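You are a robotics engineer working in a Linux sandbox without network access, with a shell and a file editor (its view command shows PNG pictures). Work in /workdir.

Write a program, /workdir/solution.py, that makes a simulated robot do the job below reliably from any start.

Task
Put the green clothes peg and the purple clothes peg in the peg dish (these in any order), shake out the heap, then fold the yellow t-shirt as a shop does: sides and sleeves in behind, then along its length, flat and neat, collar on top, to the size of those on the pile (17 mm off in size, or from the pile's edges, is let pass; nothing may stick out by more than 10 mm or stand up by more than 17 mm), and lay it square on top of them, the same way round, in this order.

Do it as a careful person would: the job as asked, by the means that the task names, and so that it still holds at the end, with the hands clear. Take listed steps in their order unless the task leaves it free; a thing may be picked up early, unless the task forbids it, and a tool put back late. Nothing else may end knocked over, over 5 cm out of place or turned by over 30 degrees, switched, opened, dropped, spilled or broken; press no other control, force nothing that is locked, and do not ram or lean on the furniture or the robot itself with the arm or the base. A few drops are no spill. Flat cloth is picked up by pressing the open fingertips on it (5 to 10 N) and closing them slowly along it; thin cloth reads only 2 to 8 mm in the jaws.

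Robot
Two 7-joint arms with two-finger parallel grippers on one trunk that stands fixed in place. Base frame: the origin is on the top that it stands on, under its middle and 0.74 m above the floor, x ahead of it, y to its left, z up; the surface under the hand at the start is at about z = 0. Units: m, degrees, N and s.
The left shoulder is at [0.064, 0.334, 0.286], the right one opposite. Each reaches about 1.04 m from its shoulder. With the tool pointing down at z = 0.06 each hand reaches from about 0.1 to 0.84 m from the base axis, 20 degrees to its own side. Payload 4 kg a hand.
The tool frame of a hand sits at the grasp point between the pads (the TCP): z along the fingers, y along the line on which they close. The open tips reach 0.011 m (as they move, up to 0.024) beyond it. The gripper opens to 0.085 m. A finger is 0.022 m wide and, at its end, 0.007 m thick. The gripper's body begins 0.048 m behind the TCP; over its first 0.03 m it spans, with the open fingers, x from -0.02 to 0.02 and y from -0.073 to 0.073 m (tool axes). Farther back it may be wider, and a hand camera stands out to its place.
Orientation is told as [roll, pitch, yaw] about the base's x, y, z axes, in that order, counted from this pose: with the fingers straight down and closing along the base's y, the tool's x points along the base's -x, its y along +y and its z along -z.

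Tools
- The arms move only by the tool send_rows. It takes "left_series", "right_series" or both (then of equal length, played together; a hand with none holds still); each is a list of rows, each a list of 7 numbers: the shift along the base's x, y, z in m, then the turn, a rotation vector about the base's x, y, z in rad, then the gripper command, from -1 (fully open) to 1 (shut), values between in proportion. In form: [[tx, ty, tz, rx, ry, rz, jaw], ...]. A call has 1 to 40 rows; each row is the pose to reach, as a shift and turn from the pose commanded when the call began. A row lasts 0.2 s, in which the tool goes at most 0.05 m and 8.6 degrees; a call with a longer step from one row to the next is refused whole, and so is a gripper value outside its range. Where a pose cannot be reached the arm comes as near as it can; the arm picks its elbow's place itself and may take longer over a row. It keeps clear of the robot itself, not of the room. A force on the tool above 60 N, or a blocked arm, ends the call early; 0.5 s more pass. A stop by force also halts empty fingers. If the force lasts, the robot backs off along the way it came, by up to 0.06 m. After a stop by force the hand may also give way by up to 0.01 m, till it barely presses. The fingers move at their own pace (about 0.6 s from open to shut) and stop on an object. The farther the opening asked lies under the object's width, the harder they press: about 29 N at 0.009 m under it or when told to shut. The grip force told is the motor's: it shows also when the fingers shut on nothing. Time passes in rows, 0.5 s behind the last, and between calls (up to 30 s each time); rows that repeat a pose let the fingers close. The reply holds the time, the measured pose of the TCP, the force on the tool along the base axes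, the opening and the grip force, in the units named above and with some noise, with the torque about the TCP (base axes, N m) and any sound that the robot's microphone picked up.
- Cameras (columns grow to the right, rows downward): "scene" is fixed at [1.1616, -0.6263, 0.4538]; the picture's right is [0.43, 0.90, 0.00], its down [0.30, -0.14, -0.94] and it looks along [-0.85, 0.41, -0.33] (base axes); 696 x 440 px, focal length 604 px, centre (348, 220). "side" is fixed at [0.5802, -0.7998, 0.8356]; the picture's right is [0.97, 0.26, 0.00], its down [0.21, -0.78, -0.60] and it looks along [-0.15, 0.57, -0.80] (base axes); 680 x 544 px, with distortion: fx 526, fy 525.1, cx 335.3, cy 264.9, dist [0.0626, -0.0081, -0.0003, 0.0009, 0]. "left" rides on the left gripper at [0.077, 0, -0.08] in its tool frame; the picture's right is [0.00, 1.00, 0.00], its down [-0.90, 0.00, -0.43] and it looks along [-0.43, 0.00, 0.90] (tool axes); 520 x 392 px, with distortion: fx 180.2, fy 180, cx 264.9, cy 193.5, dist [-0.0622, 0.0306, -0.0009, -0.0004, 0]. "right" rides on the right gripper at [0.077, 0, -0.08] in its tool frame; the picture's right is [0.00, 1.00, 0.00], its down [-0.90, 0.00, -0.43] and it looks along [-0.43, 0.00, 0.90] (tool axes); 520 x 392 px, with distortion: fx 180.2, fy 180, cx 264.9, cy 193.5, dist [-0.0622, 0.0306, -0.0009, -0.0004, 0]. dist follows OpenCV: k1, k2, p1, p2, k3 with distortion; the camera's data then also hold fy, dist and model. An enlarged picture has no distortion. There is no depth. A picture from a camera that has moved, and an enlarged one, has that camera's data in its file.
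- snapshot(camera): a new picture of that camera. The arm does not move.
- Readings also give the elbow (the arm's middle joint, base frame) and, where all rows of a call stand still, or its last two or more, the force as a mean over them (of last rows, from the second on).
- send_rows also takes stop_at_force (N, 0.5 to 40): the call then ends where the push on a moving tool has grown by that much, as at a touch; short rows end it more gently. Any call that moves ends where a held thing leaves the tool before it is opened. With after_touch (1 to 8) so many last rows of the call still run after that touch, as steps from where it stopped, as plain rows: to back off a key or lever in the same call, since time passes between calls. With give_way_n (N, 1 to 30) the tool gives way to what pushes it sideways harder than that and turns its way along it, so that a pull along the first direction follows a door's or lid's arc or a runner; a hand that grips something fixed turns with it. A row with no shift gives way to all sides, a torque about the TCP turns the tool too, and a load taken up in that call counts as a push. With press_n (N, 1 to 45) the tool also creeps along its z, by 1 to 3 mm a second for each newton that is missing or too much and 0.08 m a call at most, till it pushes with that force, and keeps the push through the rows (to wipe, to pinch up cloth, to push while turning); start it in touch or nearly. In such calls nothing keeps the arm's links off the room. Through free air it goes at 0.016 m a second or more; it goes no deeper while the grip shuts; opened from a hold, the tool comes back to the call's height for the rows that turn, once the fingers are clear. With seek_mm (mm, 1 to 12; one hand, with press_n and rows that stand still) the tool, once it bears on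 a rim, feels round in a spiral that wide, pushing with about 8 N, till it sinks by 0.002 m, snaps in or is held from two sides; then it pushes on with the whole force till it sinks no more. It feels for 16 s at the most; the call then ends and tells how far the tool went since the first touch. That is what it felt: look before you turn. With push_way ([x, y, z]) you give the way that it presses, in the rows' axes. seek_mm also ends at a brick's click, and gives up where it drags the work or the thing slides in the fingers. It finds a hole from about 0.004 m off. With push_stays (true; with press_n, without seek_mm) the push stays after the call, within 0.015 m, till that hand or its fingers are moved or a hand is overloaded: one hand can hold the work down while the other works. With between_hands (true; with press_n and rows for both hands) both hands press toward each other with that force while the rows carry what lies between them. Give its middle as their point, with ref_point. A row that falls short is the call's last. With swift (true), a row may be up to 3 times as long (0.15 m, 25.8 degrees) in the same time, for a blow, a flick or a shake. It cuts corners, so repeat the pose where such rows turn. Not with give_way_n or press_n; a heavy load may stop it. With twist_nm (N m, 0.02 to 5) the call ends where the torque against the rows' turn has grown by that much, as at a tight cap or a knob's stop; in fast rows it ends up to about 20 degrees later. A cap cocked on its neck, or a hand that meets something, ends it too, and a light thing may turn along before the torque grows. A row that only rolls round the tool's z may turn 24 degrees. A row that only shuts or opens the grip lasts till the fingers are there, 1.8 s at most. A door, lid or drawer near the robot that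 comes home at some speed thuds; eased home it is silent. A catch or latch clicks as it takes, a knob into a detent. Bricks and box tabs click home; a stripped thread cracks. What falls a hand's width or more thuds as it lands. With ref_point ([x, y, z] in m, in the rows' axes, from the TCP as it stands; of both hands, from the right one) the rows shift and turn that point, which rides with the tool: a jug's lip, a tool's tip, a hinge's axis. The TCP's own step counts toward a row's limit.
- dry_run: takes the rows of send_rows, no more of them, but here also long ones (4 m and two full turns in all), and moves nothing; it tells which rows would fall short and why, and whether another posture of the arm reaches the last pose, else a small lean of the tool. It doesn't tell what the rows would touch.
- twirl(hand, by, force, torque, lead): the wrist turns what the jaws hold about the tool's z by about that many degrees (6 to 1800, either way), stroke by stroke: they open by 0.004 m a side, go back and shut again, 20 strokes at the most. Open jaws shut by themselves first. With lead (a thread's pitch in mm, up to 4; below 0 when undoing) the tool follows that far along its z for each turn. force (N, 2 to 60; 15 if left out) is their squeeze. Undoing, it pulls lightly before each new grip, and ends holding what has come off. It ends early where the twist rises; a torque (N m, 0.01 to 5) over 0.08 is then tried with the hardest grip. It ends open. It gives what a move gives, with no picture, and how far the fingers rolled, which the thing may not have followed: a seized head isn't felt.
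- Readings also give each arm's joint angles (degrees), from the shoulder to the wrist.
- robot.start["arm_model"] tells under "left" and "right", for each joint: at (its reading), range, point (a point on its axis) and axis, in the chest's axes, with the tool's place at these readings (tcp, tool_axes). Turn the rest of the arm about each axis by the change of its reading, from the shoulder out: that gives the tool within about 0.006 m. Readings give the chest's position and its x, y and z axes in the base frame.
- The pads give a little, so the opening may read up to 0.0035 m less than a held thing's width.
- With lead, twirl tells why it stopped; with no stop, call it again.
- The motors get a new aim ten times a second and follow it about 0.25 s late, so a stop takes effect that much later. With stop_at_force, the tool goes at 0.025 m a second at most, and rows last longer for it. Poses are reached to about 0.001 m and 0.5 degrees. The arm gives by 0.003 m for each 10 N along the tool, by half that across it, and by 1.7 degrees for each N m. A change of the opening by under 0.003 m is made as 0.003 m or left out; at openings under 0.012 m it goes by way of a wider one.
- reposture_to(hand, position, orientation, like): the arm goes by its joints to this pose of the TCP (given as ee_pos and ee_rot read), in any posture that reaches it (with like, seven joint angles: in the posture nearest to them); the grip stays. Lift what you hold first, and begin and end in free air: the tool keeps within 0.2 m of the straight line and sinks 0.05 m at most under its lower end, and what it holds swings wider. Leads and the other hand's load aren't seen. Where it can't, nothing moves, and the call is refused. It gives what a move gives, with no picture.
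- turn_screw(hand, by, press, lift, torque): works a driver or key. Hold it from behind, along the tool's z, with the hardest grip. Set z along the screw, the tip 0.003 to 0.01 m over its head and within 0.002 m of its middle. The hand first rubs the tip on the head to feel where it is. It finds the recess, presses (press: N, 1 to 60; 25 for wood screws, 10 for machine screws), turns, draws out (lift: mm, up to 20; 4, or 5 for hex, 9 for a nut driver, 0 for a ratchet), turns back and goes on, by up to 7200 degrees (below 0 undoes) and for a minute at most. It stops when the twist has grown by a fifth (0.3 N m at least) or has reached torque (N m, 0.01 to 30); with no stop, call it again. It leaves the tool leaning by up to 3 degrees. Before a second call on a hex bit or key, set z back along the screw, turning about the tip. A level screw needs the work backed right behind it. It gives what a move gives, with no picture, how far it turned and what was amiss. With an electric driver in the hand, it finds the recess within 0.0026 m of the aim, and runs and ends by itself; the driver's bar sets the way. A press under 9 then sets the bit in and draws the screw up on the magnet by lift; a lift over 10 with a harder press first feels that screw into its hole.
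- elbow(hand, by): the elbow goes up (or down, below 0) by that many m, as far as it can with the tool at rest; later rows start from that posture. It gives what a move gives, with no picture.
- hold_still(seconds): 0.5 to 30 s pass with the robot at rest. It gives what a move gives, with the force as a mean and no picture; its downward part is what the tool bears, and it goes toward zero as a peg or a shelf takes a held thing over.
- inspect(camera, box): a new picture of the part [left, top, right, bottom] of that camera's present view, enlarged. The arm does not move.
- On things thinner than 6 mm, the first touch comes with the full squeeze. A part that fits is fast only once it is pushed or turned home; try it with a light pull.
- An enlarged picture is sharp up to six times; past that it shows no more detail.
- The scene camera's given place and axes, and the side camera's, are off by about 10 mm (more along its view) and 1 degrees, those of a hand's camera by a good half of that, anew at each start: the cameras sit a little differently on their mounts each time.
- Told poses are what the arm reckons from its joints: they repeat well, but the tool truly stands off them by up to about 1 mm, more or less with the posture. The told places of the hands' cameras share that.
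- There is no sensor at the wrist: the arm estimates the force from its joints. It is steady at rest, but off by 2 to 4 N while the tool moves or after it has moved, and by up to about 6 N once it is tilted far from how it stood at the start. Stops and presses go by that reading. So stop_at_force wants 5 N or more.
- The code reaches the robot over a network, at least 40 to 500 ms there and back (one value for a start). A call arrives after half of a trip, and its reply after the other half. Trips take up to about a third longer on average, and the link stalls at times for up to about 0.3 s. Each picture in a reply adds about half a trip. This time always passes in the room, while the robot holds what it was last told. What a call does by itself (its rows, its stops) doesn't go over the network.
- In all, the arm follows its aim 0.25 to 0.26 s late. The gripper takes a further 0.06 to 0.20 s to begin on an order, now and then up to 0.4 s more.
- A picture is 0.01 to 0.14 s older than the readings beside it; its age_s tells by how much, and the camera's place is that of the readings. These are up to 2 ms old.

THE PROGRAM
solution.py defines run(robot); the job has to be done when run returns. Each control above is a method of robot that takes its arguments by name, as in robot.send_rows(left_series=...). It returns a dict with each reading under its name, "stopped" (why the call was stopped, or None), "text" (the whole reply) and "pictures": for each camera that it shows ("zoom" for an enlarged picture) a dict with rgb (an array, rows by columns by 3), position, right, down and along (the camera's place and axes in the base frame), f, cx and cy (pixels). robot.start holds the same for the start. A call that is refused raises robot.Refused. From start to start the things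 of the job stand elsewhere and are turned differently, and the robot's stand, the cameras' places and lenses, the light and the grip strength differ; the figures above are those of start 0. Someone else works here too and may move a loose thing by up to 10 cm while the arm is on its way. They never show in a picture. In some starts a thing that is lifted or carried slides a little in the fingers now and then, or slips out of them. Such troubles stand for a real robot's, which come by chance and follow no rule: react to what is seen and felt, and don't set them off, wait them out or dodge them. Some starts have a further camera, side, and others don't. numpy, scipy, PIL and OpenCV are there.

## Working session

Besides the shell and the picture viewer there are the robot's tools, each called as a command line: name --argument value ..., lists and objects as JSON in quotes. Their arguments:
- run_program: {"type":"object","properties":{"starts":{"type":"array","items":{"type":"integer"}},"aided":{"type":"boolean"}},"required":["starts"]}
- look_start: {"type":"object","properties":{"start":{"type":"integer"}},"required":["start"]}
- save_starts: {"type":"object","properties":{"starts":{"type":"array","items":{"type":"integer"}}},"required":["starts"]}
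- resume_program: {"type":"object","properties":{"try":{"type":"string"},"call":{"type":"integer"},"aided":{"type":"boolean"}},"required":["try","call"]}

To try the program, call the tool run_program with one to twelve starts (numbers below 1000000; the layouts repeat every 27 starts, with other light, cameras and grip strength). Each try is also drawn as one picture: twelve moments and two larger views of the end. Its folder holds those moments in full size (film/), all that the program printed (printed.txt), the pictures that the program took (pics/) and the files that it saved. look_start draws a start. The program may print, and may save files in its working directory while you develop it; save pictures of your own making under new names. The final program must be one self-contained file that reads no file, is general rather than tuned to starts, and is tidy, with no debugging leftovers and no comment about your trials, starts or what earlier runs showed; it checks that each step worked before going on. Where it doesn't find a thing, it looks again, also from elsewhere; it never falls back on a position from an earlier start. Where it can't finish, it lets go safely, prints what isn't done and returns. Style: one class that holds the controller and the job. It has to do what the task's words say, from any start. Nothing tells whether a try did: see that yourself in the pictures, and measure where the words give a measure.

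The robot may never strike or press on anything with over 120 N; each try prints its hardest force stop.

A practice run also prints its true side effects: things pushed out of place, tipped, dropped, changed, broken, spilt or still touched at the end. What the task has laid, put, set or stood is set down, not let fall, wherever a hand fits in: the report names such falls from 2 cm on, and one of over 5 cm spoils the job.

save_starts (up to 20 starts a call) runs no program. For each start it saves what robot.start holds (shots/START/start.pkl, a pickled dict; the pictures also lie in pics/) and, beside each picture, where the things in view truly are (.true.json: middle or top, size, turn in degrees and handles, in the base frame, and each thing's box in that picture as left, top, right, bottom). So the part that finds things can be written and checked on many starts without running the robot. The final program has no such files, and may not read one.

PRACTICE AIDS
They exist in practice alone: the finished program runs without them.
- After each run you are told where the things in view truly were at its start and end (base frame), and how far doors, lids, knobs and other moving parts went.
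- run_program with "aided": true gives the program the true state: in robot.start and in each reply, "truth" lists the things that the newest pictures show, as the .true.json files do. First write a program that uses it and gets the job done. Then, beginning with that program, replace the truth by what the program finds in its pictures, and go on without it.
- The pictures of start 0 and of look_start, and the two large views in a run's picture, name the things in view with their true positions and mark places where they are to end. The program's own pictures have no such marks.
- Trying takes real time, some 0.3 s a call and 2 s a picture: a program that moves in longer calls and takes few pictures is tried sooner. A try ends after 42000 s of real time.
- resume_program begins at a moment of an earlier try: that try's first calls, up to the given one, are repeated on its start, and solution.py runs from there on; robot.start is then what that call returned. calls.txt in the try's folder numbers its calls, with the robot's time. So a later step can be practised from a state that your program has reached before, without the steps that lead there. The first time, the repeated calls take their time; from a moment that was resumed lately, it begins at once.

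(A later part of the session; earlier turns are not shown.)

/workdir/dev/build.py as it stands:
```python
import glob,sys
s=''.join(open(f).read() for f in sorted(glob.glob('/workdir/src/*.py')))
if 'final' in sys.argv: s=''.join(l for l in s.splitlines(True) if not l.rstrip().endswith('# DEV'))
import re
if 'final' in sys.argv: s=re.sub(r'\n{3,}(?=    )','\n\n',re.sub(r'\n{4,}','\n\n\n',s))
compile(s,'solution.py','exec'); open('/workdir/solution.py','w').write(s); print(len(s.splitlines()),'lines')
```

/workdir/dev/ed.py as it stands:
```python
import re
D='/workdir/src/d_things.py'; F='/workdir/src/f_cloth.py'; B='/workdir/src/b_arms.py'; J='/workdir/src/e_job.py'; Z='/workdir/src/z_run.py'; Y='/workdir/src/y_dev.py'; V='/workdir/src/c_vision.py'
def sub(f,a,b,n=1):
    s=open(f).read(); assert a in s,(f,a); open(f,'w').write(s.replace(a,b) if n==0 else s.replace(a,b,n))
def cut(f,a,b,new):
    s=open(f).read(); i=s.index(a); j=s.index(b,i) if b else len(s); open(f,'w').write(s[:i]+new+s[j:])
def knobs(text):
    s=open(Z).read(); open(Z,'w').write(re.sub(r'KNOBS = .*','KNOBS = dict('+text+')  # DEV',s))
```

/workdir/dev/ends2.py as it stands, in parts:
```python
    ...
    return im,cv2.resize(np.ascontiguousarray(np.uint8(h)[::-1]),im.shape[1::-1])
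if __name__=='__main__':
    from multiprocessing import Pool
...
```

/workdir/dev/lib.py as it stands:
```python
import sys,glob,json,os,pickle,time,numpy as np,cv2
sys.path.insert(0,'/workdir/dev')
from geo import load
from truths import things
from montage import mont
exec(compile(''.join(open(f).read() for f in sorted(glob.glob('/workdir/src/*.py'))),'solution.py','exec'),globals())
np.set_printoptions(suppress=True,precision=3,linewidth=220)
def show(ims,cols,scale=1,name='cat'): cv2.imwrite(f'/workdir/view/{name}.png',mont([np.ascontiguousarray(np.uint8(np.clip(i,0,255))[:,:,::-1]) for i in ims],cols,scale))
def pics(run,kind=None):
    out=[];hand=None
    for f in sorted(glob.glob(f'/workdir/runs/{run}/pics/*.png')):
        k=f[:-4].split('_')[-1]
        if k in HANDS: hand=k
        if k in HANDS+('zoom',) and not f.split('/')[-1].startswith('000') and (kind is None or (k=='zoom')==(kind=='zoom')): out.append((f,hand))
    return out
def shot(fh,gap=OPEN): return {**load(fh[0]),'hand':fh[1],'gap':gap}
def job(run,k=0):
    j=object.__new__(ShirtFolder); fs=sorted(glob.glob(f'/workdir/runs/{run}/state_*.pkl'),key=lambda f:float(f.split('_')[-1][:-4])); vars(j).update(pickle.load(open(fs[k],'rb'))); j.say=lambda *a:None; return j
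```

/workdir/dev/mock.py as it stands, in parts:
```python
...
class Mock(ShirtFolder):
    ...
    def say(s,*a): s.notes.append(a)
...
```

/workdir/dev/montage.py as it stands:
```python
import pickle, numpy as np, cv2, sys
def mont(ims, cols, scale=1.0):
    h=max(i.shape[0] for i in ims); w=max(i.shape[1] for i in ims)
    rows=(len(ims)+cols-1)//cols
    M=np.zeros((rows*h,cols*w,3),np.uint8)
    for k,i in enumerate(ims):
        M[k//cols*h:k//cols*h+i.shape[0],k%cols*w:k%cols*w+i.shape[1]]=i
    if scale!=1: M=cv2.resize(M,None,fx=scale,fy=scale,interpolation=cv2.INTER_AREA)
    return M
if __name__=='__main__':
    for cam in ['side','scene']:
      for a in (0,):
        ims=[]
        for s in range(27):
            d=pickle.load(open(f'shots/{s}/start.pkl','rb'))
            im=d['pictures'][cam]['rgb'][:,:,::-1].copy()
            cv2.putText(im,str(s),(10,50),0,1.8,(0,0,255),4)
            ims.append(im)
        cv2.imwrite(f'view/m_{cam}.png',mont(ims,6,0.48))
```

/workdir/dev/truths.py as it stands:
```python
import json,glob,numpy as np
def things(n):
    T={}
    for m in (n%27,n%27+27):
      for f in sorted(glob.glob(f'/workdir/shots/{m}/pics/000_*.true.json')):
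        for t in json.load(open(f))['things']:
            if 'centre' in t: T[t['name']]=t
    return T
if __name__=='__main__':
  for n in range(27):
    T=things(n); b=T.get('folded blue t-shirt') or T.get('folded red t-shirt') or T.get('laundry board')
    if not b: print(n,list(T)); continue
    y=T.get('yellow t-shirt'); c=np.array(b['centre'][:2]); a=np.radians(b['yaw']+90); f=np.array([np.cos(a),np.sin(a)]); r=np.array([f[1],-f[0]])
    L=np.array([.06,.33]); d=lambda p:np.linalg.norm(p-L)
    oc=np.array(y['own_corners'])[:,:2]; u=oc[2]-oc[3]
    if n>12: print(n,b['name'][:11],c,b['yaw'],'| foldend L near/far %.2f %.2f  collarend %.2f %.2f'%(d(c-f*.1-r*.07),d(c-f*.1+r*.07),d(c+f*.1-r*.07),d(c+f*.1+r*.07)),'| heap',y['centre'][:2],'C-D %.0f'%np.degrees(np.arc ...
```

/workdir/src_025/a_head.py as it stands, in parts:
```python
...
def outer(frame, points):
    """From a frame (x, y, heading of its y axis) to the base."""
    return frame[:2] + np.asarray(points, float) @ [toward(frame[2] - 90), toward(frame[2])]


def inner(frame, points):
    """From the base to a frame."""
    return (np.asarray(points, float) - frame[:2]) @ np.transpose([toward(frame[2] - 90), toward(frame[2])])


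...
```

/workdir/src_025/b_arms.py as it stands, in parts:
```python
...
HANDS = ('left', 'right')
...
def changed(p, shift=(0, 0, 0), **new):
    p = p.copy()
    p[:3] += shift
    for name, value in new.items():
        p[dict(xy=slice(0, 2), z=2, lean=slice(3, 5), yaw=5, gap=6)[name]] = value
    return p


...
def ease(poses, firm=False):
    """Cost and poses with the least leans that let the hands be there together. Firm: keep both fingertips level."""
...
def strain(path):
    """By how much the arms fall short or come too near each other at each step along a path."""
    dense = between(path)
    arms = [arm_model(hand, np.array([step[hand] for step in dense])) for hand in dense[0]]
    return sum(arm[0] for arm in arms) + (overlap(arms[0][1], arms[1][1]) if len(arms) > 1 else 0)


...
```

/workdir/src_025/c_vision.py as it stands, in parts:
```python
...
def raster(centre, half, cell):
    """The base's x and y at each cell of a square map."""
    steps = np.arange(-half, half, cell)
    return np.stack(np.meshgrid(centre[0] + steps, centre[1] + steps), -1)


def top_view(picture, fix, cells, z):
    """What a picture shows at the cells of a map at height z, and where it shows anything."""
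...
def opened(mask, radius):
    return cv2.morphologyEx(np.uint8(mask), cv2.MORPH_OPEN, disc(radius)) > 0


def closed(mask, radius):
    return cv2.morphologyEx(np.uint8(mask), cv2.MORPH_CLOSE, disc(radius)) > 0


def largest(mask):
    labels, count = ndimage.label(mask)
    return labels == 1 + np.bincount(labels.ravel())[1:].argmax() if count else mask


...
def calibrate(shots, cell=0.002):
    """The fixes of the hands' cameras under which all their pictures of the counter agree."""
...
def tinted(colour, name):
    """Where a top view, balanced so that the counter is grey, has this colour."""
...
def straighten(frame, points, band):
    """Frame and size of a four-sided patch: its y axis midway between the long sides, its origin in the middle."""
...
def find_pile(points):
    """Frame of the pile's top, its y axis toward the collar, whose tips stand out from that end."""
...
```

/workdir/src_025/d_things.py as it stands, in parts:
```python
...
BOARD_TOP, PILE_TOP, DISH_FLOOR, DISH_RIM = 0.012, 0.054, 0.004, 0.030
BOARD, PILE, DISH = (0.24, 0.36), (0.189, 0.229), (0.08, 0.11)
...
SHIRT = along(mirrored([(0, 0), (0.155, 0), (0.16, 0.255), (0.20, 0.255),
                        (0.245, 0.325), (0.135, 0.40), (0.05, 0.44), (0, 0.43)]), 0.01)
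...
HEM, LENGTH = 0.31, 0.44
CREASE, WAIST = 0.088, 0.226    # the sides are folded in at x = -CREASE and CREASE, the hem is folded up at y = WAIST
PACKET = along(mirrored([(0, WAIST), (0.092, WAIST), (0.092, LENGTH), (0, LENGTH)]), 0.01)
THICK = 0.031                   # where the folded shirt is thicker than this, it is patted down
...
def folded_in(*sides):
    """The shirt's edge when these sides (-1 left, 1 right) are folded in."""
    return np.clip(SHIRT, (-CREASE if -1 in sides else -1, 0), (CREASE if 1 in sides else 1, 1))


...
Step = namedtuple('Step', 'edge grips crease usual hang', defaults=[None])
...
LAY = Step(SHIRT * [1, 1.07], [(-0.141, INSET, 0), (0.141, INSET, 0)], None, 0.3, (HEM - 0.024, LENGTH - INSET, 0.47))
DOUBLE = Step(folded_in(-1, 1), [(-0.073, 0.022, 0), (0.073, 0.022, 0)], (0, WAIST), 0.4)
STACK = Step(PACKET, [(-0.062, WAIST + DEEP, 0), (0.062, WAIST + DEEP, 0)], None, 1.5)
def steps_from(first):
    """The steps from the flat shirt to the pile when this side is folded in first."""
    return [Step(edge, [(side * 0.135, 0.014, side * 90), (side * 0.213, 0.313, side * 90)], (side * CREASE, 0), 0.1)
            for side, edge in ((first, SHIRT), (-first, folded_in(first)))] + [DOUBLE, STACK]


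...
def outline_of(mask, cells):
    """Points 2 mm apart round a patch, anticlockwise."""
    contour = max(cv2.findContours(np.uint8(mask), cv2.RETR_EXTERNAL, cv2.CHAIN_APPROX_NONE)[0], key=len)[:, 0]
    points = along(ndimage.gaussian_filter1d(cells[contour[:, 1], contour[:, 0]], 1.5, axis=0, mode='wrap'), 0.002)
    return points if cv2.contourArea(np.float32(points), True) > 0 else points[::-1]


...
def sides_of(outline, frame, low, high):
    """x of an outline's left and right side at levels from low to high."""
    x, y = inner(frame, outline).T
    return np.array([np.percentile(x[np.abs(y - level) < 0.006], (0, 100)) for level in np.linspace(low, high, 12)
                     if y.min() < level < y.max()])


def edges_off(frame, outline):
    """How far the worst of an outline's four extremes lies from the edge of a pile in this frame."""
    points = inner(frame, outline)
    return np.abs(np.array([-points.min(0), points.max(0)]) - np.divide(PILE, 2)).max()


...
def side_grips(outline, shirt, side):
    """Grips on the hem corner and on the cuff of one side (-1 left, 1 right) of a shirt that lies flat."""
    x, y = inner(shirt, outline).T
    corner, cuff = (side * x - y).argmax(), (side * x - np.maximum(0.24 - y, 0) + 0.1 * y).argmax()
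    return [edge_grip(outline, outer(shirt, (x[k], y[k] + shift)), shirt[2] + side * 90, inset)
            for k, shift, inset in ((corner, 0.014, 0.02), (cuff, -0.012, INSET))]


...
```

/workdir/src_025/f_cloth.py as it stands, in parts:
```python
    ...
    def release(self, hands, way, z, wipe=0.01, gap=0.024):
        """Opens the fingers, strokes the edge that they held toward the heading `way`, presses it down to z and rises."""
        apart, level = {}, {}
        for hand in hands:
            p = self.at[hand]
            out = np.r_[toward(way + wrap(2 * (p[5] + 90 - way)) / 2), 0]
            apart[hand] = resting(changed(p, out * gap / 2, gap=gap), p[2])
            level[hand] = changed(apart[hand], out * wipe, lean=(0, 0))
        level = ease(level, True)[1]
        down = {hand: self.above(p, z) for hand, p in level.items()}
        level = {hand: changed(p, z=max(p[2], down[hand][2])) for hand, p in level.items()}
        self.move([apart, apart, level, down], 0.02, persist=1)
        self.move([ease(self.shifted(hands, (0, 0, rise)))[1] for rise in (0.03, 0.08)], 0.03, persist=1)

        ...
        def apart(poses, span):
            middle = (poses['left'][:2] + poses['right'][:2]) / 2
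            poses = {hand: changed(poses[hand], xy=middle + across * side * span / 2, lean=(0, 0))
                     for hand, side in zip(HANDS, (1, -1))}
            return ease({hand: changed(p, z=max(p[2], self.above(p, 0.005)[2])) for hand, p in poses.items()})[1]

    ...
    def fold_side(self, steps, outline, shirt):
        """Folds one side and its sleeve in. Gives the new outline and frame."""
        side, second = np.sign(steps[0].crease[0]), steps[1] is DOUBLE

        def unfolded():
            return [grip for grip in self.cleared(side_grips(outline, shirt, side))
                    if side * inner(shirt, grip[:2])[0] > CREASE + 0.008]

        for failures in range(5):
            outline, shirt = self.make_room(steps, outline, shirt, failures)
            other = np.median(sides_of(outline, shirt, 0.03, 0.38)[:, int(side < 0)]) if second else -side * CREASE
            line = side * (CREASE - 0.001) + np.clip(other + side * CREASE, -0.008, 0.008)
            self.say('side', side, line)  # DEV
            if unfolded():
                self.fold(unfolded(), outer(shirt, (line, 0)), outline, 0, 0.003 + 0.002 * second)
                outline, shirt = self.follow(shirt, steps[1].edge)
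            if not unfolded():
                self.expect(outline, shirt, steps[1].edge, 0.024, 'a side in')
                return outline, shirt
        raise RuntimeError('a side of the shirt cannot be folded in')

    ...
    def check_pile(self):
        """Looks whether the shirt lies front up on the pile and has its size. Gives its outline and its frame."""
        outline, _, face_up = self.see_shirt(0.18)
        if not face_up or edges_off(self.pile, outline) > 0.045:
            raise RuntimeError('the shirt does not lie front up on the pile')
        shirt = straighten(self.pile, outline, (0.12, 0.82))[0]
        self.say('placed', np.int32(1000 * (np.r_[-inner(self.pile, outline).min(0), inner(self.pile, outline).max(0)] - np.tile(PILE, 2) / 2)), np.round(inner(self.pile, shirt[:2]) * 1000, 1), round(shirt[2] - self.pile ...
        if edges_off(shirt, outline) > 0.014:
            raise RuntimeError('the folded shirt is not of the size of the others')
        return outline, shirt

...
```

View /workdir/view/cat.png

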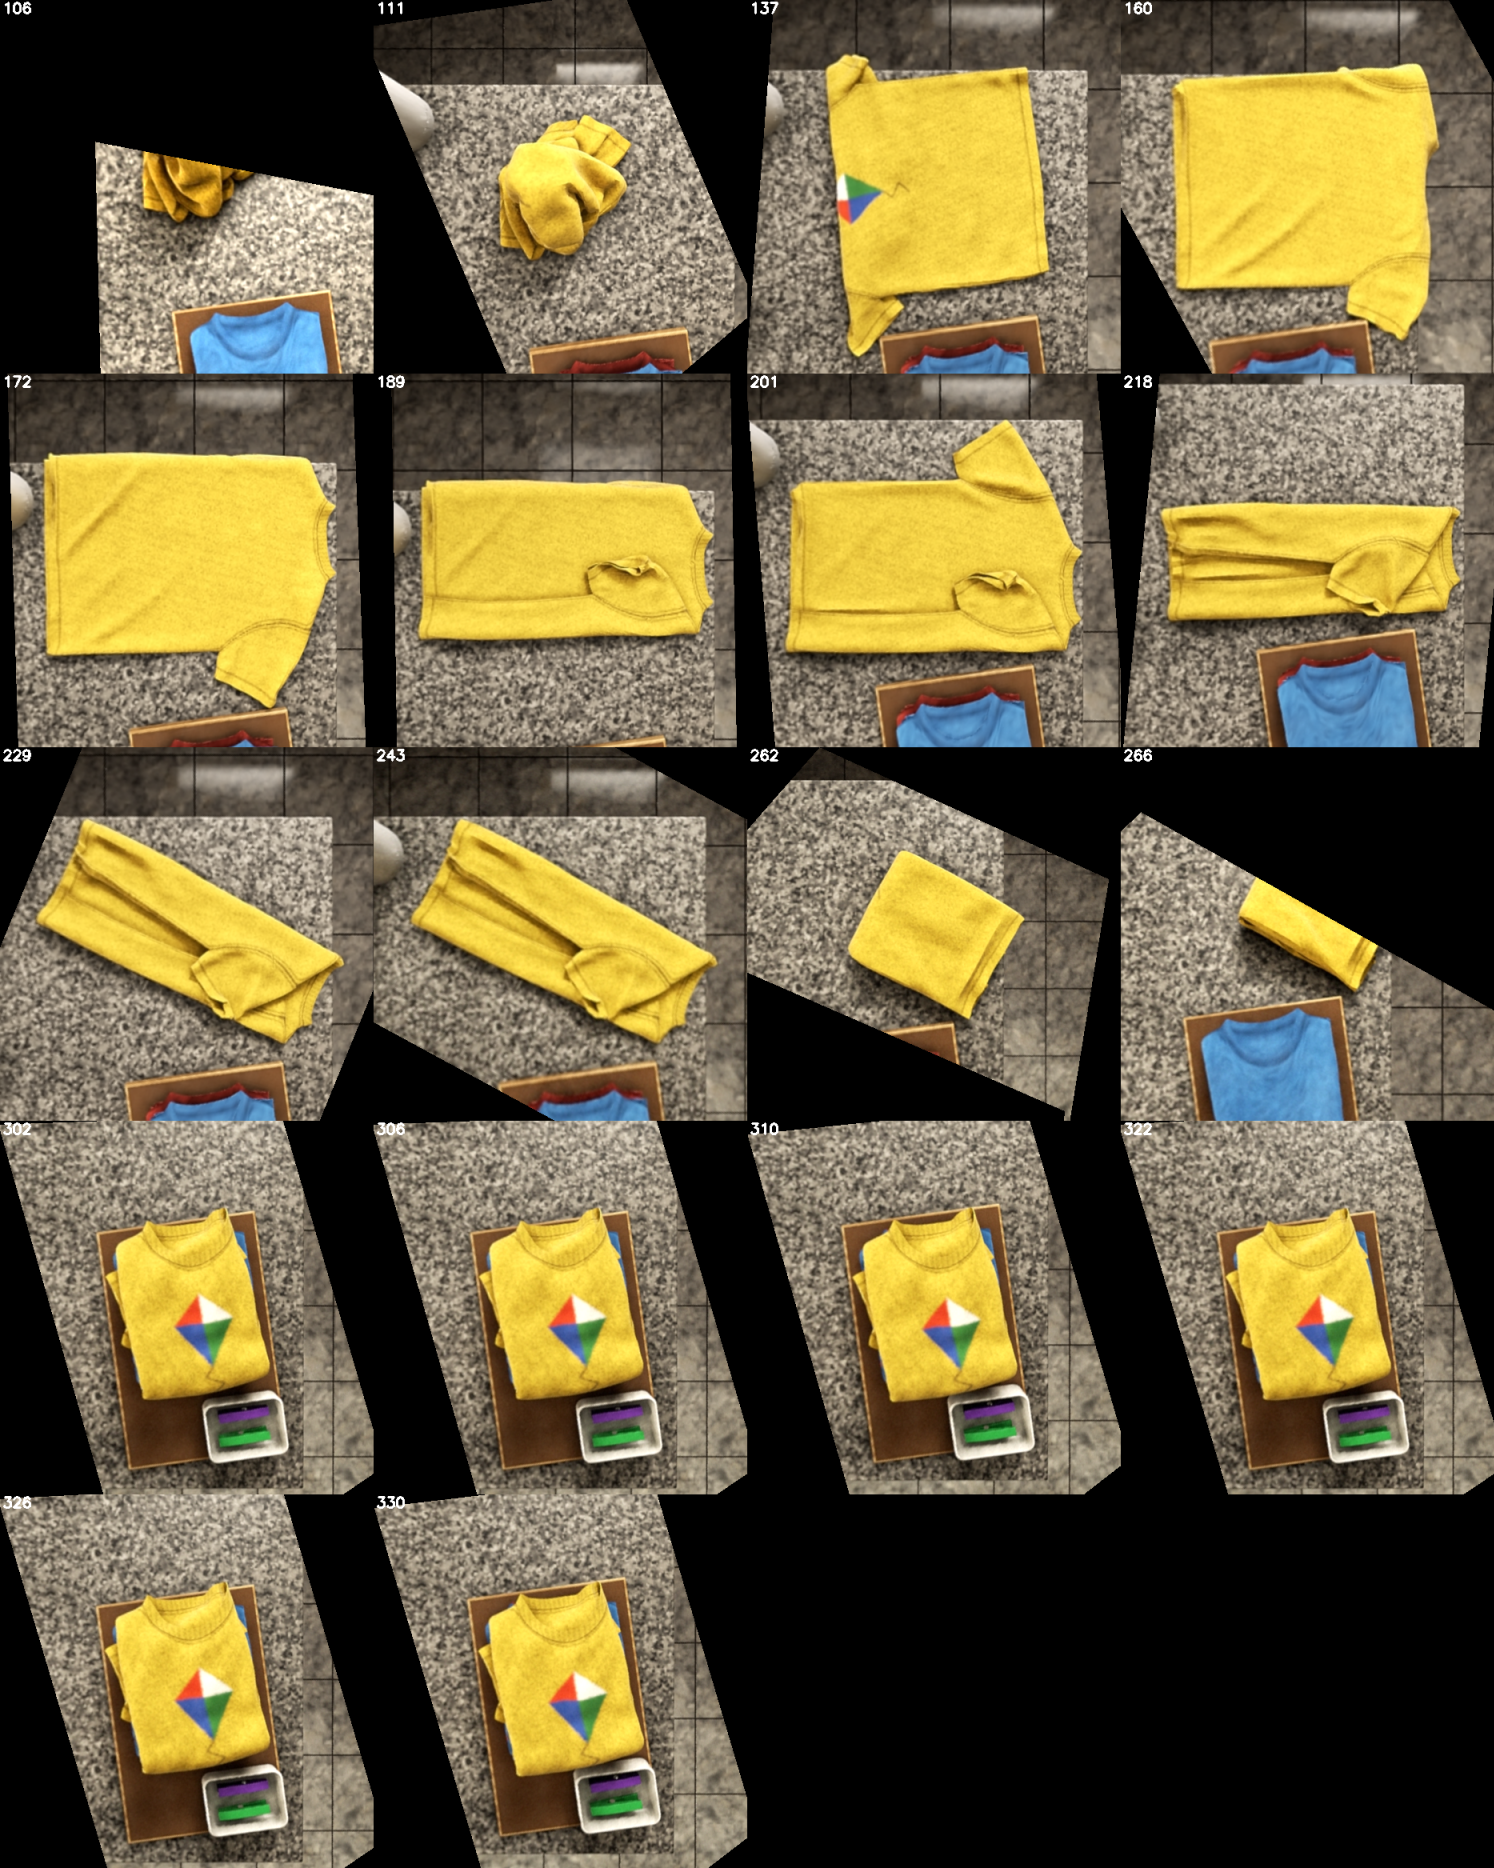

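```bash
cd /workdir && python3 - <<'E'
import glob,re,ast,numpy as np
np.set_printoptions(linewidth=200,precision=1,suppress=True)
A=[];B=[];C=[];F1=[]
for f in sorted(glob.glob('runs/019_*/log.txt')+glob.glob('runs/02[04]_*/log.txt')):
    L=[l for l in open(f) if re.search(r'\] (follow|side|strip|placed) ',l)]
    sides=[i for i,l in enumerate(L) if '] side ' in l]; st=[i for i,l in enumerate(L) if '] strip ' in l]
    if len(sides)<2 or not st: continue
    g=lambda l:np.array(ast.literal_eval(l[l.rindex('[['):].strip()))
    s2=float(L[sides[1]].split()[-2]); l2=abs(float(L[sides[1]].split()[-1]))*1000
    o=lambda a: (np.array([-a[0],a[1]]) if s2>0 else np.array([a[1],-a[0]]))
    one=o(g(L[sides[0]+1])); a=o(g(L[sides[1]+1])); b=o(g(L[st[0]+1]))
    print(f[5:18],'line2 %.0f'%l2,'after1',one[0],'| first',a[0],'second',a[1],'width',a.sum(0),'| packet',b.sum(0))
    A.append(a);B.append(b);F1.append(one)
print(np.mean(F1,0),np.std(F1,0));print(np.mean(A,0),np.std(A,0),np.sum(A,1).mean(0),np.sum(A,1).std(0)); print(np.sum(B,1).mean(0))
E
```

```text
019_start30/l line2 85 after1 [90 89 90 90 90 88] | first [88 88 90 90 92 85] second [88 92 92 89 89 88] width [176 180 182 179 181 173] | packet [186 191 188 186 185 184]
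019_start46/l line2 86 after1 [89 89 89 88 86 88] | first [89 89 89 88 88 89] second [88 89 91 91 90 88] width [177 178 180 179 178 177] | packet [190 193 191 190 187 185]
019_start56/l line2 87 after1 [86 88 88 87 87 87] | first [88 90 92 93 93 97] second [90 88 89 89 89 91] width [178 178 181 182 182 188] | packet [191 189 189 188 187 181]
019_start69/l line2 86 after1 [89 90 90 88 87 87] | first [88 92 93 93 90 91] second [90 89 91 90 93 94] width [178 181 184 183 183 185] | packet [188 187 187 187 187 186]
019_start74/l line2 87 after1 [87 88 86 86 87 88] | first [87 89 87 88 91 89] second [86 89 88 90 89 88] width [173 178 175 178 180 177] | packet [185 184 182 183 180 179]
020_start107/ line2 86 after1 [83 87 88 89 88 87] | first [83 86 89 90 90 91] second [86 87 89 94 94 94] width [169 173 178 184 184 185] | packet [195 196 193 191 191 186]
020_start33/l line2 87 after1 [87 89 86 87 89 86] | first [88 93 92 93 91 92] second [88 90 92 88 88 90] width [176 183 184 181 179 182] | packet [194 198 198 196 192 190]
020_start41/l line2 87 after1 [88 88 87 86 86 89] | first [86 87 87 86 88 91] second [85 86 88 89 88 91] width [171 173 175 175 176 182] | packet [188 187 185 187 189 188]
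020_start50/l line2 86 after1 [88 88 90 88 86 90] | first [89 90 89 89 89 88] second [86 89 89 89 88 88] width [175 179 178 178 177 176] | packet [190 189 190 188 186 183]
020_start51/l line2 86 after1 [88 88 89 89 85 87] | first [88 89 91 92 89 90] second [89 93 92 90 86 91] width [177 182 183 182 175 181] | packet [192 192 193 192 191 187]
020_start75/l line2 87 after1 [86 88 88 89 88 87] | first [88 87 86 87 88 89] second [86 86 88 89 88 87] width [174 173 174 176 176 176] | packet [194 192 188 186 185 184]
024_start101/ line2 85 after1 [88 92 88 90 87 83] | first [84 89 88 89 88 91] second [85 88 87 89 88 92] width [169 177 175 178 176 183] | packet [184 187 185 185 186 188]
024_start172/ line2 84 after1 [84 90 90 90 90 87] | first [90 96 95 93 92 89] second [88 89 89 89 88 90] width [178 185 184 182 180 179] | packet [189 192 191 191 187 183]
024_start36/l line2 87 after1 [86 89 88 87 88 87] | first [87 89 92 92 96 91] second [88 91 89 89 88 91] width [175 180 181 181 184 182] | packet [191 191 191 189 187 185]
024_start58/l line2 85 after1 [89 90 88 88 87 88] | first [90 90 91 88 89 88] second [90 90 93 92 88 91] width [180 180 184 180 177 179] | packet [193 194 194 194 193 193]
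024_start61/l line2 86 after1 [89 89 86 89 87 88] | first [89 89 87 88 90 90] second [85 88 90 91 90 90] width [174 177 177 179 180 180] | packet [187 186 183 182 180 178]
024_start72/l line2 87 after1 [85 87 88 88 85 89] | first [88 89 91 92 91 96] second [87 95 96 96 94 90] width [175 184 187 188 185 186] | packet [196 196 196 196 193 188]
[[ 87.2  88.8  88.2  88.2  87.2  87.4]
 [157.5 155.3 155.6 155.1 200.8 192.6]] [[ 1.9  1.2  1.3  1.2  1.4  1.5]
 [ 2.   3.6  5.7 11.9 28.7 43.8]]
[[87.6 89.5 89.9 90.1 90.3 90.4]
 [87.4 89.4 90.2 90.2 89.3 90.2]] [[1.8 2.3 2.4 2.3 2.1 2.7]
 [1.7 2.3 2.2 2.  2.2 2. ]] [175.  178.9 180.1 180.3 179.6 180.6] [3.  3.5 3.9 3.  3.1 4. ]
[190.2 190.8 189.6 188.9 187.4 185.2]
```

```bash
cd /workdir && grep -l "again" runs/*/printed.txt | while read f; do echo "$f: $(grep -v '^took' $f | cut -c1-160 | tr '\n' '|')"; done; cd dev && cat > juts.py <<'E'
from lib import *
def work(run):
    fix,_,_=calibrate([(h,shot((f,h))) for f,h in pics(run,'plain')[:12]])
    z=[(f,h) for f,h in pics(run,'zoom') if os.path.exists(f[:-4].replace(f[-12:-9],'%03d'%(int(f[-12:-9])-1)).replace('zoom',h)+'.png')][-2:]
    P=shot(z[0]); h=P['hand']; zz=PILE_TOP+.02
    cells=raster((.35,0),.9,.004); c,seen=top_view(P,fix[h],cells,zz)
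    m=largest(opened(tinted(c/np.median(c[seen],0).mean(),'yellow'),1))
    cells=raster(cells[m].mean(0),.2,.001); c,seen=top_view(P,fix[h],cells,zz)
    pl=shot(pics(run,'plain')[HANDS.index(h)]); cc,ss=top_view(pl,fix[h],raster((.35,0),.3,.004),0); grey=np.median(cc[ss],0)
    m=ndimage.binary_fill_holes(largest(closed(opened(tinted(c/grey,'yellow'),3),6)))
    ol=outline_of(m,cells); fr=find_pile(cells[m]); fr,size=straighten(fr,ol,(.12,.82))
    s=sides_of(ol,fr,-.09,.085)*[-1,1]; x=inner(fr,ol)[:,0]
    return run,size,np.array([-x.min(),x.max()])-np.median(s,0),np.int32(s.T*1000)
if __name__=='__main__':
    from multiprocessing import Pool
    for r in Pool(2).map(work,[os.path.basename(f) for a in sys.argv[1:] for f in sorted(glob.glob('/workdir/runs/'+a))],1): print(r[0],np.round(r[1]*1000),'juts',np.round(r[2]*1000),r[3].tolist())
E
python3 juts.py '024_*' '025_*' '026_*'
```

```text
runs/017_start147/printed.txt: Beginning the shirt again: test.|Beginning the shirt again: the shirt does not lie flat.|Not done: folding the shirt onto the pile ('end of test').|
runs/017_start47/printed.txt: Beginning the shirt again: the shirt does not lie square on the pile.|Beginning the shirt again: the shirt does not lie flat.|The shirt lies on the pile, its edges within 14 mm of the others.|
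runs/019_start80/printed.txt: Beginning the shirt again: the yellow thing is not to be found.|Beginning the shirt again: the yellow thing is not to be found.|Not done: folding the shirt onto the pile (the yellow thing is not to be found).|
024_start101 [186. 241.] juts [4. 3.] [[86, 87, 90, 93, 94, 95, 96, 97, 97, 93, 91, 89], [89, 91, 91, 92, 91, 91, 93, 92, 94, 95, 95, 94]]
024_start172 [188. 226.] juts [2. 1.] [[91, 90, 92, 93, 94, 94, 94, 94, 94, 93, 92, 86], [91, 91, 92, 93, 94, 94, 93, 94, 94, 94, 93, 77]]
024_start36 [184. 230.] juts [1. 1.] [[89, 89, 92, 92, 92, 93, 93, 93, 92, 91, 91, 85], [90, 90, 91, 92, 92, 92, 93, 92, 93, 92, 91, 87]]
024_start58 [187. 228.] juts [1. 1.] [[91, 91, 91, 92, 92, 93, 94, 93, 94, 93, 93, 92], [90, 91, 93, 93, 93, 93, 93, 93, 92, 93, 94, 91]]
024_start61 [184. 230.] juts [5. 3.] [[88, 87, 89, 89, 89, 92, 94, 94, 95, 96, 94, 86], [88, 88, 88, 89, 91, 92, 93, 95, 95, 95, 93, 91]]
024_start72 [192. 233.] juts [4. 3.] [[94, 94, 96, 96, 97, 96, 96, 98, 100, 100, 91, 86], [94, 96, 95, 94, 95, 95, 97, 98, 98, 97, 93, 89]]
025_start226823 [186. 234.] juts [4. 1.] [[86, 86, 89, 90, 91, 93, 94, 96, 96, 95, 94, 89], [86, 86, 88, 91, 93, 94, 94, 94, 94, 94, 93, 91]]
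025_start318014 [193. 236.] juts [4. 3.] [[86, 87, 91, 94, 96, 98, 99, 98, 98, 98, 93, 91], [85, 88, 92, 93, 96, 98, 98, 98, 96, 98, 95, 92]]
025_start551933 [179. 236.] juts [3. 4.] [[87, 87, 87, 88, 88, 90, 90, 91, 92, 91, 90, 88], [88, 88, 86, 87, 88, 89, 92, 92, 92, 91, 90, 88]]
025_start611659 [192. 228.] juts [3. 2.] [[92, 93, 94, 95, 96, 97, 97, 98, 97, 94, 91, 83], [94, 93, 94, 95, 97, 97, 96, 96, 95, 95, 94, 92]]
025_start657075 [181. 229.] juts [2. 3.] [[86, 88, 89, 90, 90, 92, 92, 90, 90, 89, 84, 81], [88, 88, 89, 90, 90, 90, 91, 93, 93, 89, 83, 79]]
025_start704341 [185. 233.] juts [5. 2.] [[86, 87, 89, 93, 97, 97, 97, 96, 95, 92, 79, 79], [89, 90, 91, 92, 93, 93, 93, 93, 92, 91, 88, 85]]
026_start26475 [175. 229.] juts [6. 5.] [[86, 86, 86, 86, 86, 87, 88, 91, 91, 93, 93, 78], [85, 85, 86, 88, 86, 85, 88, 90, 92, 92, 93, 89]]
026_start469748 [186. 226.] juts [1. 4.] [[92, 93, 94, 94, 93, 93, 93, 91, 91, 90, 84, 83], [94, 95, 93, 91, 92, 92, 92, 89, 89, 89, 87, 83]]
026_start577671 [178. 230.] juts [2. 1.] [[89, 89, 88, 89, 89, 90, 90, 88, 88, 86, 85, 85], [89, 89, 88, 88, 89, 89, 90, 90, 89, 87, 83, 80]]
026_start655419 [168. 225.] juts [9. 4.] [[82, 80, 78, 79, 91, 88, 82, 83, 85, 89, 87, 68], [82, 82, 81, 82, 83, 85, 85, 84, 86, 84, 80, 80]]
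026_start744294 [180. 228.] juts [3. 2.] [[86, 87, 88, 89, 89, 91, 91, 90, 92, 91, 88, 85], [86, 87, 88, 89, 90, 91, 89, 89, 89, 91, 91, 77]]
026_start745333 [175. 227.] juts [4. 1.] [[84, 84, 85, 86, 86, 89, 91, 89, 88, 87, 86, 82], [83, 85, 87, 87, 88, 88, 88, 88, 88, 87, 88, 86]]
```

```bash
cd /workdir && python3 dev/build.py && cd dev && sed -n 25,80p mock.py | cut -c1-260 && (timeout 560 python3 mock.py 21 26 20 7 2>&1 | tail -30 | cut -c1-260)
```

```text
1675 lines
    def dev_stereo(s,*a): pass
    def find(s,*a): pass
    def picture(s,*a): pass
    def holds_cloth(s,h): return True
    def pinch(s,path,grips,*a): s.grips=grips; return super().pinch(path,grips,*a)
    def lies_as_seen(s,*a): return True
    def release(s,hands,way,z,*a):
        super().release(hands,way,z,*a)
        if a==(0.018,): s.P=outer(s.pile,CORNERS*PILE)
    def see_shirt(s,half,z=0): s.look(s.places['yellow'],half); o=ol(s.P,s); s.polys.append(s.P); return o,(stretch_between(o,*s.hem) if s.hem is not None else None),s.up
    def knob(s,a,b): return b
    def check_pile(s):
        s.look(s.pile,.18,.07); s.c=getattr(s,'c',0)+1; f=moved(s.pile,.012,-.005,-6) if s.c==1 else s.pile; return outer(f,along(CORNERS[[0,1,2,3,0]]*PILE,.002)),f
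    def thickness(s,p): s.look(s.pile,.18,.07); s.k=getattr(s,'k',0)+1; p=raster((0,0),.06,.003).reshape(-1,2); return p,.023+.012*(s.k<2)*np.exp(-((p-(.04,.03))**2).sum(-1)/.03**2)
    def draw_out(s,step,path,site):
        super().draw_out(step,path,site); shake=step is DRAPE
        if shake: s.P=outer(site,DRAPED); s.hem=outer(site,[(.17,.32),(-.17,.32)]); s.up=bool(np.linalg.norm(s.grips[0][:2])>np.linalg.norm(s.grips[1][:2]))
        else: s.F=moved(site,0,-INSET); s.P=outer(s.F,SHIRT); s.hem=None; s.up=False; s.n=[]
        return True
    def slide(s,path):
        super().slide(path)
        if hasattr(s,'c'): return
        _,_,a,b=[n for n in s.notes if n[0]=='slide'][-1]; s.P=outer(b,inner(a,s.P)); s.F=moved(b,*inner(a,s.F[:2]),s.F[2]-a[2])
    def fetch(s,o,goal):
        p=s.places['yellow']; super().fetch(o,goal); d=(s.places['yellow']-p)*2; k=np.linalg.norm(s.P-s.grips[0][:2],axis=1)<.05; s.P=s.P+d*k[:,None]
    def fold(s,grips,crease,*a):
        r=super().fold(grips,crease,*a); x,y=inner(s.F,crease)
        if r and y>.1: s.P=outer(s.F,PACKET)
        elif r: s.n.append(int(np.sign(x))); s.P=outer(s.F,folded_in(*s.n))
        return r
def work(n):
    j=layout(n); m=Mock(Fake(n%27)); m.variant=n//27%6
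    for k in('counter','counter_size','board','pile','dish'): setattr(m,k,getattr(j,k))
    C,D=j.heap[2:]; m.P=outer(np.array([*D,heading(C-D)+90]),HEAP); m.hem=None; m.up=False; m.places={'yellow':(C+D)/2}; t=time.time()
    m.home()
    try: m.fold_shirt(); end='ok'
    except RuntimeError as e: end=str(e)
    out=[]
    for a in m.notes:
        if a[0]=='sites': out.append('S'+str([(float(c),int(s[2])) for c,s in a[1][:3]]))
        if a[0]=='lay': out.append('lay %.1f A%s'%(a[1],None if a[3] is None else int(a[3][2])))
        if a[0] in('fold','fetch'): out.append('%s %.1f'%a[:2])
        if a[0]=='slide': out.append('SLIDE %.1f'%a[1]+(' none' if a[3] is None else ' %dmm %ddeg'%(np.linalg.norm(outer(a[3],(0,.27))-outer(a[2],(0,.27)))*1e3,a[3][2]-a[2][2])))
        if a[0]=='effort': out.append('e%.1f'%a[1])
        if a[0]=='packet': out.append('Z')
        if a[0] in('STRAIN','REFUSED'): out.append('%s!%s'%a[1:3])
    print(n,int(j.counter[2]),end,'%.0fs'%(time.time()-t),'T%.0f'%m.robot.t,' | '.join(out),flush=True)
    cols=[(255,0,0),(255,160,0),(255,255,0),(0,255,0),(0,255,255),(255,0,255)]
    return cv2.resize(draw(j,[(p,cols[i%6]) for i,p in enumerate(m.polys[1:])],[],str(n)),None,fx=1,fy=1)
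if __name__=='__main__':
    from multiprocessing import Pool
    ns=[int(a) for a in sys.argv[1:]] or range(27)
    show(Pool(2).map(work,ns,1),min(5,len(ns)),1.3)
The shirt lies on the pile, its edges within 0 mm of the others and flat to 0 mm.
26 90 ok 82s T223 S[(5.48, 165), (6.64, 30), (6.68, -150)] | lay 2.1 A0 | lay 8.2 A-150 | e3.9 | SLIDE 3.8 151mm -30deg | e0.5 | fold 0.2 | e13.9 | SLIDE 3.2 108mm 0deg | e1.7 | SLIDE 2.6 none | fold 0.7 | e0.3 | fold 0.9 | e0.8 | Z
The shirt lies on the pile, its edges within 0 mm of the others and flat to 0 mm.
21 90 ok 84s T210 S[(5.28, 165), (6.27, 30), (6.76, 90)] | lay 2.1 A0 | lay 8.2 A30 | draw_out!14/20 l18 r0 o0 | e4.0 | SLIDE 3.7 33mm 0deg | e0.3 | fold 0.1 | e13.6 | SLIDE 2.5 107mm -15deg | e0.3 | fold 0.4 | e1.5 | SLIDE 1.8 none | fold 1.4 | e0.5 | Z
The shirt lies on the pile, its edges within 0 mm of the others and flat to 0 mm.
7 90 ok 53s T201 S[(4.96, 30), (5.33, 165), (5.45, -150)] | lay 0.8 A0 | lay 6.6 A30 | e0.4 | fold 0.1 | e8.3 | SLIDE 2.4 69mm 0deg | e0.3 | fold 0.1 | e0.8 | fold 1.3 | e0.8 | Z
The shirt lies on the pile, its edges within 0 mm of the others and flat to 0 mm.
20 134 ok 130s T217 S[(2.71, 150), (3.04, -135), (3.37, 120)] | lay 0.8 A-135 | lay 3.8 A120 | e0.7 | fold 0.2 | e13.8 | SLIDE 1.9 103mm 30deg | e-0.1 | fold 0.0 | e0.1 | fold 0.7 | release!4/5 l11 r12 o1 | release!0/5 l11 r12 o1 | e102.9 | SLIDE 1.3 93mm 90de
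```

```bash
cd /workdir/dev && python3 - <<'E'
from ed import *
sub(D,"""CREASE, WAIST = 0.088, 0.226    # the sides are folded in at x = -CREASE and CREASE, the hem is folded up at y = WAIST
""","""CREASE, WAIST = 0.088, 0.226    # the hem is folded up at y = WAIST, where the side creases lie at x = -CREASE and CREASE
TAPER = 2.2                     # each side crease closes in toward the hem by this angle, so that the chest hides the hem
""")
sub(D,"""    return np.clip(SHIRT, (-CREASE if -1 in sides else -1, 0), (CREASE if 1 in sides else 1, 1))
""","""    x, y = SHIRT.T
    for side in sides:
        x = side * np.minimum(side * x, CREASE + (y - WAIST) * np.tan(np.radians(TAPER)))
    return np.c_[x, y]
""")
sub(D,"[(-0.073, 0.022, 0), (0.073, 0.022, 0)]","[(-0.069, 0.022, 0), (0.069, 0.022, 0)]")
sub(D,"""    return [Step(edge, [(side * 0.135, 0.014, side * 90), (side * 0.213, 0.313, side * 90)], (side * CREASE, 0), 0.1)
""","""    return [Step(edge, [(side * x, y, side * (90 - TAPER)) for x, y in ((0.135, 0.014), (0.213, 0.313))],
                 (side * CREASE, WAIST), 0.1)
""")
sub(D,"shirt[2] + side * 90, inset)","shirt[2] + side * (90 - TAPER), inset)")
sub(F,"sides_of(outline, shirt, 0.03, 0.38)","sides_of(outline, shirt, 0.07, 0.38)")
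sub(F,"outer(shirt, (line, 0)), outline, 0,","outer(shirt, (line, WAIST)), outline, 0,")
sub(F,"""        if edges_off(shirt, outline) > 0.014:
            raise RuntimeError('the folded shirt is not of the size of the others')
""","""        points = inner(shirt, outline)
        juts = np.percentile(points[:, 0], (0, 100)) - np.median(sides_of(outline, shirt, -0.09, 0.085), 0)
        self.say('juts', juts, np.ptp(points, axis=0))  # DEV
        if np.abs(np.ptp(points, axis=0) - PILE).max() > 0.022 or np.abs(juts).max() > 0.014:
            raise RuntimeError('the folded shirt is not neat and of the size of the others')
""")
E
sed -i 's/if r and y>.1: s.P/if r and abs(x)<.05: s.P/' mock.py; cd .. && python3 dev/build.py && cd dev && (timeout 560 python3 mock.py 21 26 20 7 2>&1 | tail -30 | cut -c1-360)
```

```text
1683 lines
The shirt lies on the pile, its edges within 0 mm of the others and flat to 0 mm.
21 90 ok 70s T214 S[(5.38, 165), (6.64, 30), (6.76, 90)] | lay 2.3 A0 | lay 8.3 A0 | e2.9 | SLIDE 4.5 150mm 30deg | e0.4 | fold 0.1 | e17.3 | SLIDE 2.5 81mm 0deg | e0.9 | fold 0.1 | e0.7 | fold 1.2 | e0.6 | Z
The shirt lies on the pile, its edges within 0 mm of the others and flat to 0 mm.
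26 90 ok 82s T226 S[(5.54, 165), (6.7, -150), (6.83, 30)] | lay 2.2 A0 | lay 8.2 A-150 | e3.9 | SLIDE 3.9 151mm -30deg | e0.5 | fold 0.2 | e14.9 | SLIDE 3.3 108mm 0deg | e1.8 | SLIDE 2.8 none | fold 0.7 | e0.3 | fold 1.0 | release!6/9 l3 r3 o64 | release!0/8 l1 r3 o64 | e0.8 | Z
The shirt lies on the pile, its edges within 0 mm of the others and flat to 0 mm.
7 90 ok 64s T201 S[(5.05, 30), (5.42, 165), (5.59, -150)] | lay 0.8 A0 | lay 6.7 A30 | e0.4 | fold 0.1 | e8.4 | SLIDE 2.3 69mm 0deg | e0.7 | fold 0.1 | e0.4 | fold 0.9 | e0.9 | Z
The shirt lies on the pile, its edges within 0 mm of the others and flat to 0 mm.
20 134 ok 147s T216 S[(2.72, 150), (3.11, -30), (3.39, 120)] | lay 1.3 A-135 | lay 3.9 A120 | e0.6 | fold 0.2 | e13.9 | SLIDE 2.0 103mm 30deg | e-0.1 | fold 0.0 | e0.2 | fold 1.0 | release!4/5 l8 r14 o3 | release!0/5 l8 r14 o3 | e102.9 | SLIDE 1.3 93mm 90deg | e0.5 | Z
```

```bash
cd /workdir/dev && cat > /tmp/dbg.py <<'E'
import sys; sys.path.insert(0,'/workdir/dev')
from mock import *
old=Mock.release
def rel(s,hands,way,z,*a):
    print('release from',{h:np.round(s.at[h],3).tolist() for h in hands})
    mv=s.move
    def m(path,*b,**k):
        for p in path: print('    ',{h:np.round(q,3).tolist() for h,q in p.items()}, round(float(strain([p,p]).max()),3) if len(p)>1 else '')
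        return mv(path,*b,**k)
    s.move=m; old(s,hands,way,z,*a); del s.move
Mock.release=rel
work(26)
E
python3 /tmp/dbg.py 2>&1 | tail -16 | cut -c1-220
```

```text
release from {'left': [0.114, 0.201, 0.016, -39.09, -14.5, 270.008, 0.0], 'right': [0.114, 0.063, 0.016, -15.001, 5.998, 270.008, 0.0]}
     {'left': [0.102, 0.201, 0.029, -39.09, -14.5, 270.008, 0.024], 'right': [0.102, 0.063, 0.021, -15.001, 5.998, 270.008, 0.024]} 0.009
     {'left': [0.102, 0.201, 0.029, -39.09, -14.5, 270.008, 0.024], 'right': [0.102, 0.063, 0.021, -15.001, 5.998, 270.008, 0.024]} 0.009
     {'left': [0.092, 0.201, 0.029, -12.003, 23.998, 270.008, 0.024], 'right': [0.092, 0.063, 0.021, 0.002, -12.0, 270.008, 0.024]} 0.069
     {'left': [0.092, 0.201, 0.013, -12.003, 23.998, 270.008, 0.024], 'right': [0.092, 0.063, 0.007, 0.002, -12.0, 270.008, 0.024]} 0.068
     {'left': [0.092, 0.201, 0.043, -48.0, -0.007, 270.008, 0.024], 'right': [0.092, 0.063, 0.037, -18.001, 5.997, 270.008, 0.024]} 0.003
     {'left': [0.092, 0.201, 0.093, -42.001, 5.994, 270.008, 0.024], 'right': [0.092, 0.063, 0.087, -12.002, 11.998, 270.008, 0.024]} 0.002
release from {'left': [0.329, -0.165, 0.061, 14.26, 10.471, 169.0, 0.0], 'right': [0.45, -0.194, 0.062, -5.864, 32.72, 169.0, 0.0]}
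     {'left': [0.327, -0.176, 0.067, 14.26, 10.471, 169.0, 0.024], 'right': [0.448, -0.205, 0.073, -5.864, 32.72, 169.0, 0.024]} 0.0
     {'left': [0.327, -0.176, 0.067, 14.26, 10.471, 169.0, 0.024], 'right': [0.448, -0.205, 0.073, -5.864, 32.72, 169.0, 0.024]} 0.0
     {'left': [0.323, -0.194, 0.067, 11.78, -2.29, 169.0, 0.024], 'right': [0.445, -0.223, 0.073, -11.78, 2.29, 169.0, 0.024]} 0.001
     {'left': [0.323, -0.194, 0.06, 11.78, -2.29, 169.0, 0.024], 'right': [0.445, -0.223, 0.06, -11.78, 2.29, 169.0, 0.024]} 0.001
     {'left': [0.323, -0.194, 0.09, 11.78, -2.29, 169.0, 0.024], 'right': [0.445, -0.223, 0.09, -17.669, 3.435, 169.0, 0.024]} 0.0
     {'left': [0.323, -0.194, 0.14, 11.78, -2.29, 169.0, 0.024], 'right': [0.445, -0.223, 0.14, -17.669, 3.435, 169.0, 0.024]} 0.0
The shirt lies on the pile, its edges within 0 mm of the others and flat to 0 mm.
26 90 ok 89s T226 S[(5.54, 165), (6.7, -150), (6.83, 30)] | lay 2.2 A0 | lay 8.2 A-150 | e3.9 | SLIDE 3.9 151mm -30deg | e0.5 | fold 0.2 | e14.9 | SLIDE 3.3 108mm 0deg | e1.8 | SLIDE 2.8 none | fold 0.7 | e0.3 | fold 1.0
```

```bash
cd /workdir/dev && python3 - <<'E'
from ed import *
sub(F,"""        apart, level = {}, {}
""","""        apart, wiped = {}, {}
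""")
sub(F,"""            level[hand] = changed(apart[hand], out * wipe, lean=(0, 0))
        level = ease(level, True)[1]
""","""            wiped[hand] = changed(apart[hand], out * wipe)
        level = ease({hand: changed(p, lean=(0, 0)) for hand, p in wiped.items()}, True)[1]
        if strain([apart, level]).max() > strain([apart, wiped]).max() + 0.012:
            level = wiped
            self.say('LEANING', 0, 0)  # DEV
""")
E
sed -i "s/if a\[0\] in('STRAIN','REFUSED')/if a[0] in('STRAIN','REFUSED','LEANING')/" mock.py; cd .. && python3 dev/build.py && cd dev && python3 mock.py > /tmp/mock_all.txt 2>&1; grep -v "^The shirt" /tmp/mock_all.txt | cut -c1-400
```

```text
1686 lines
Still running in the background as job /tmp/bash_jobs.1000/9f34887afcb6 (pid 14092).
```

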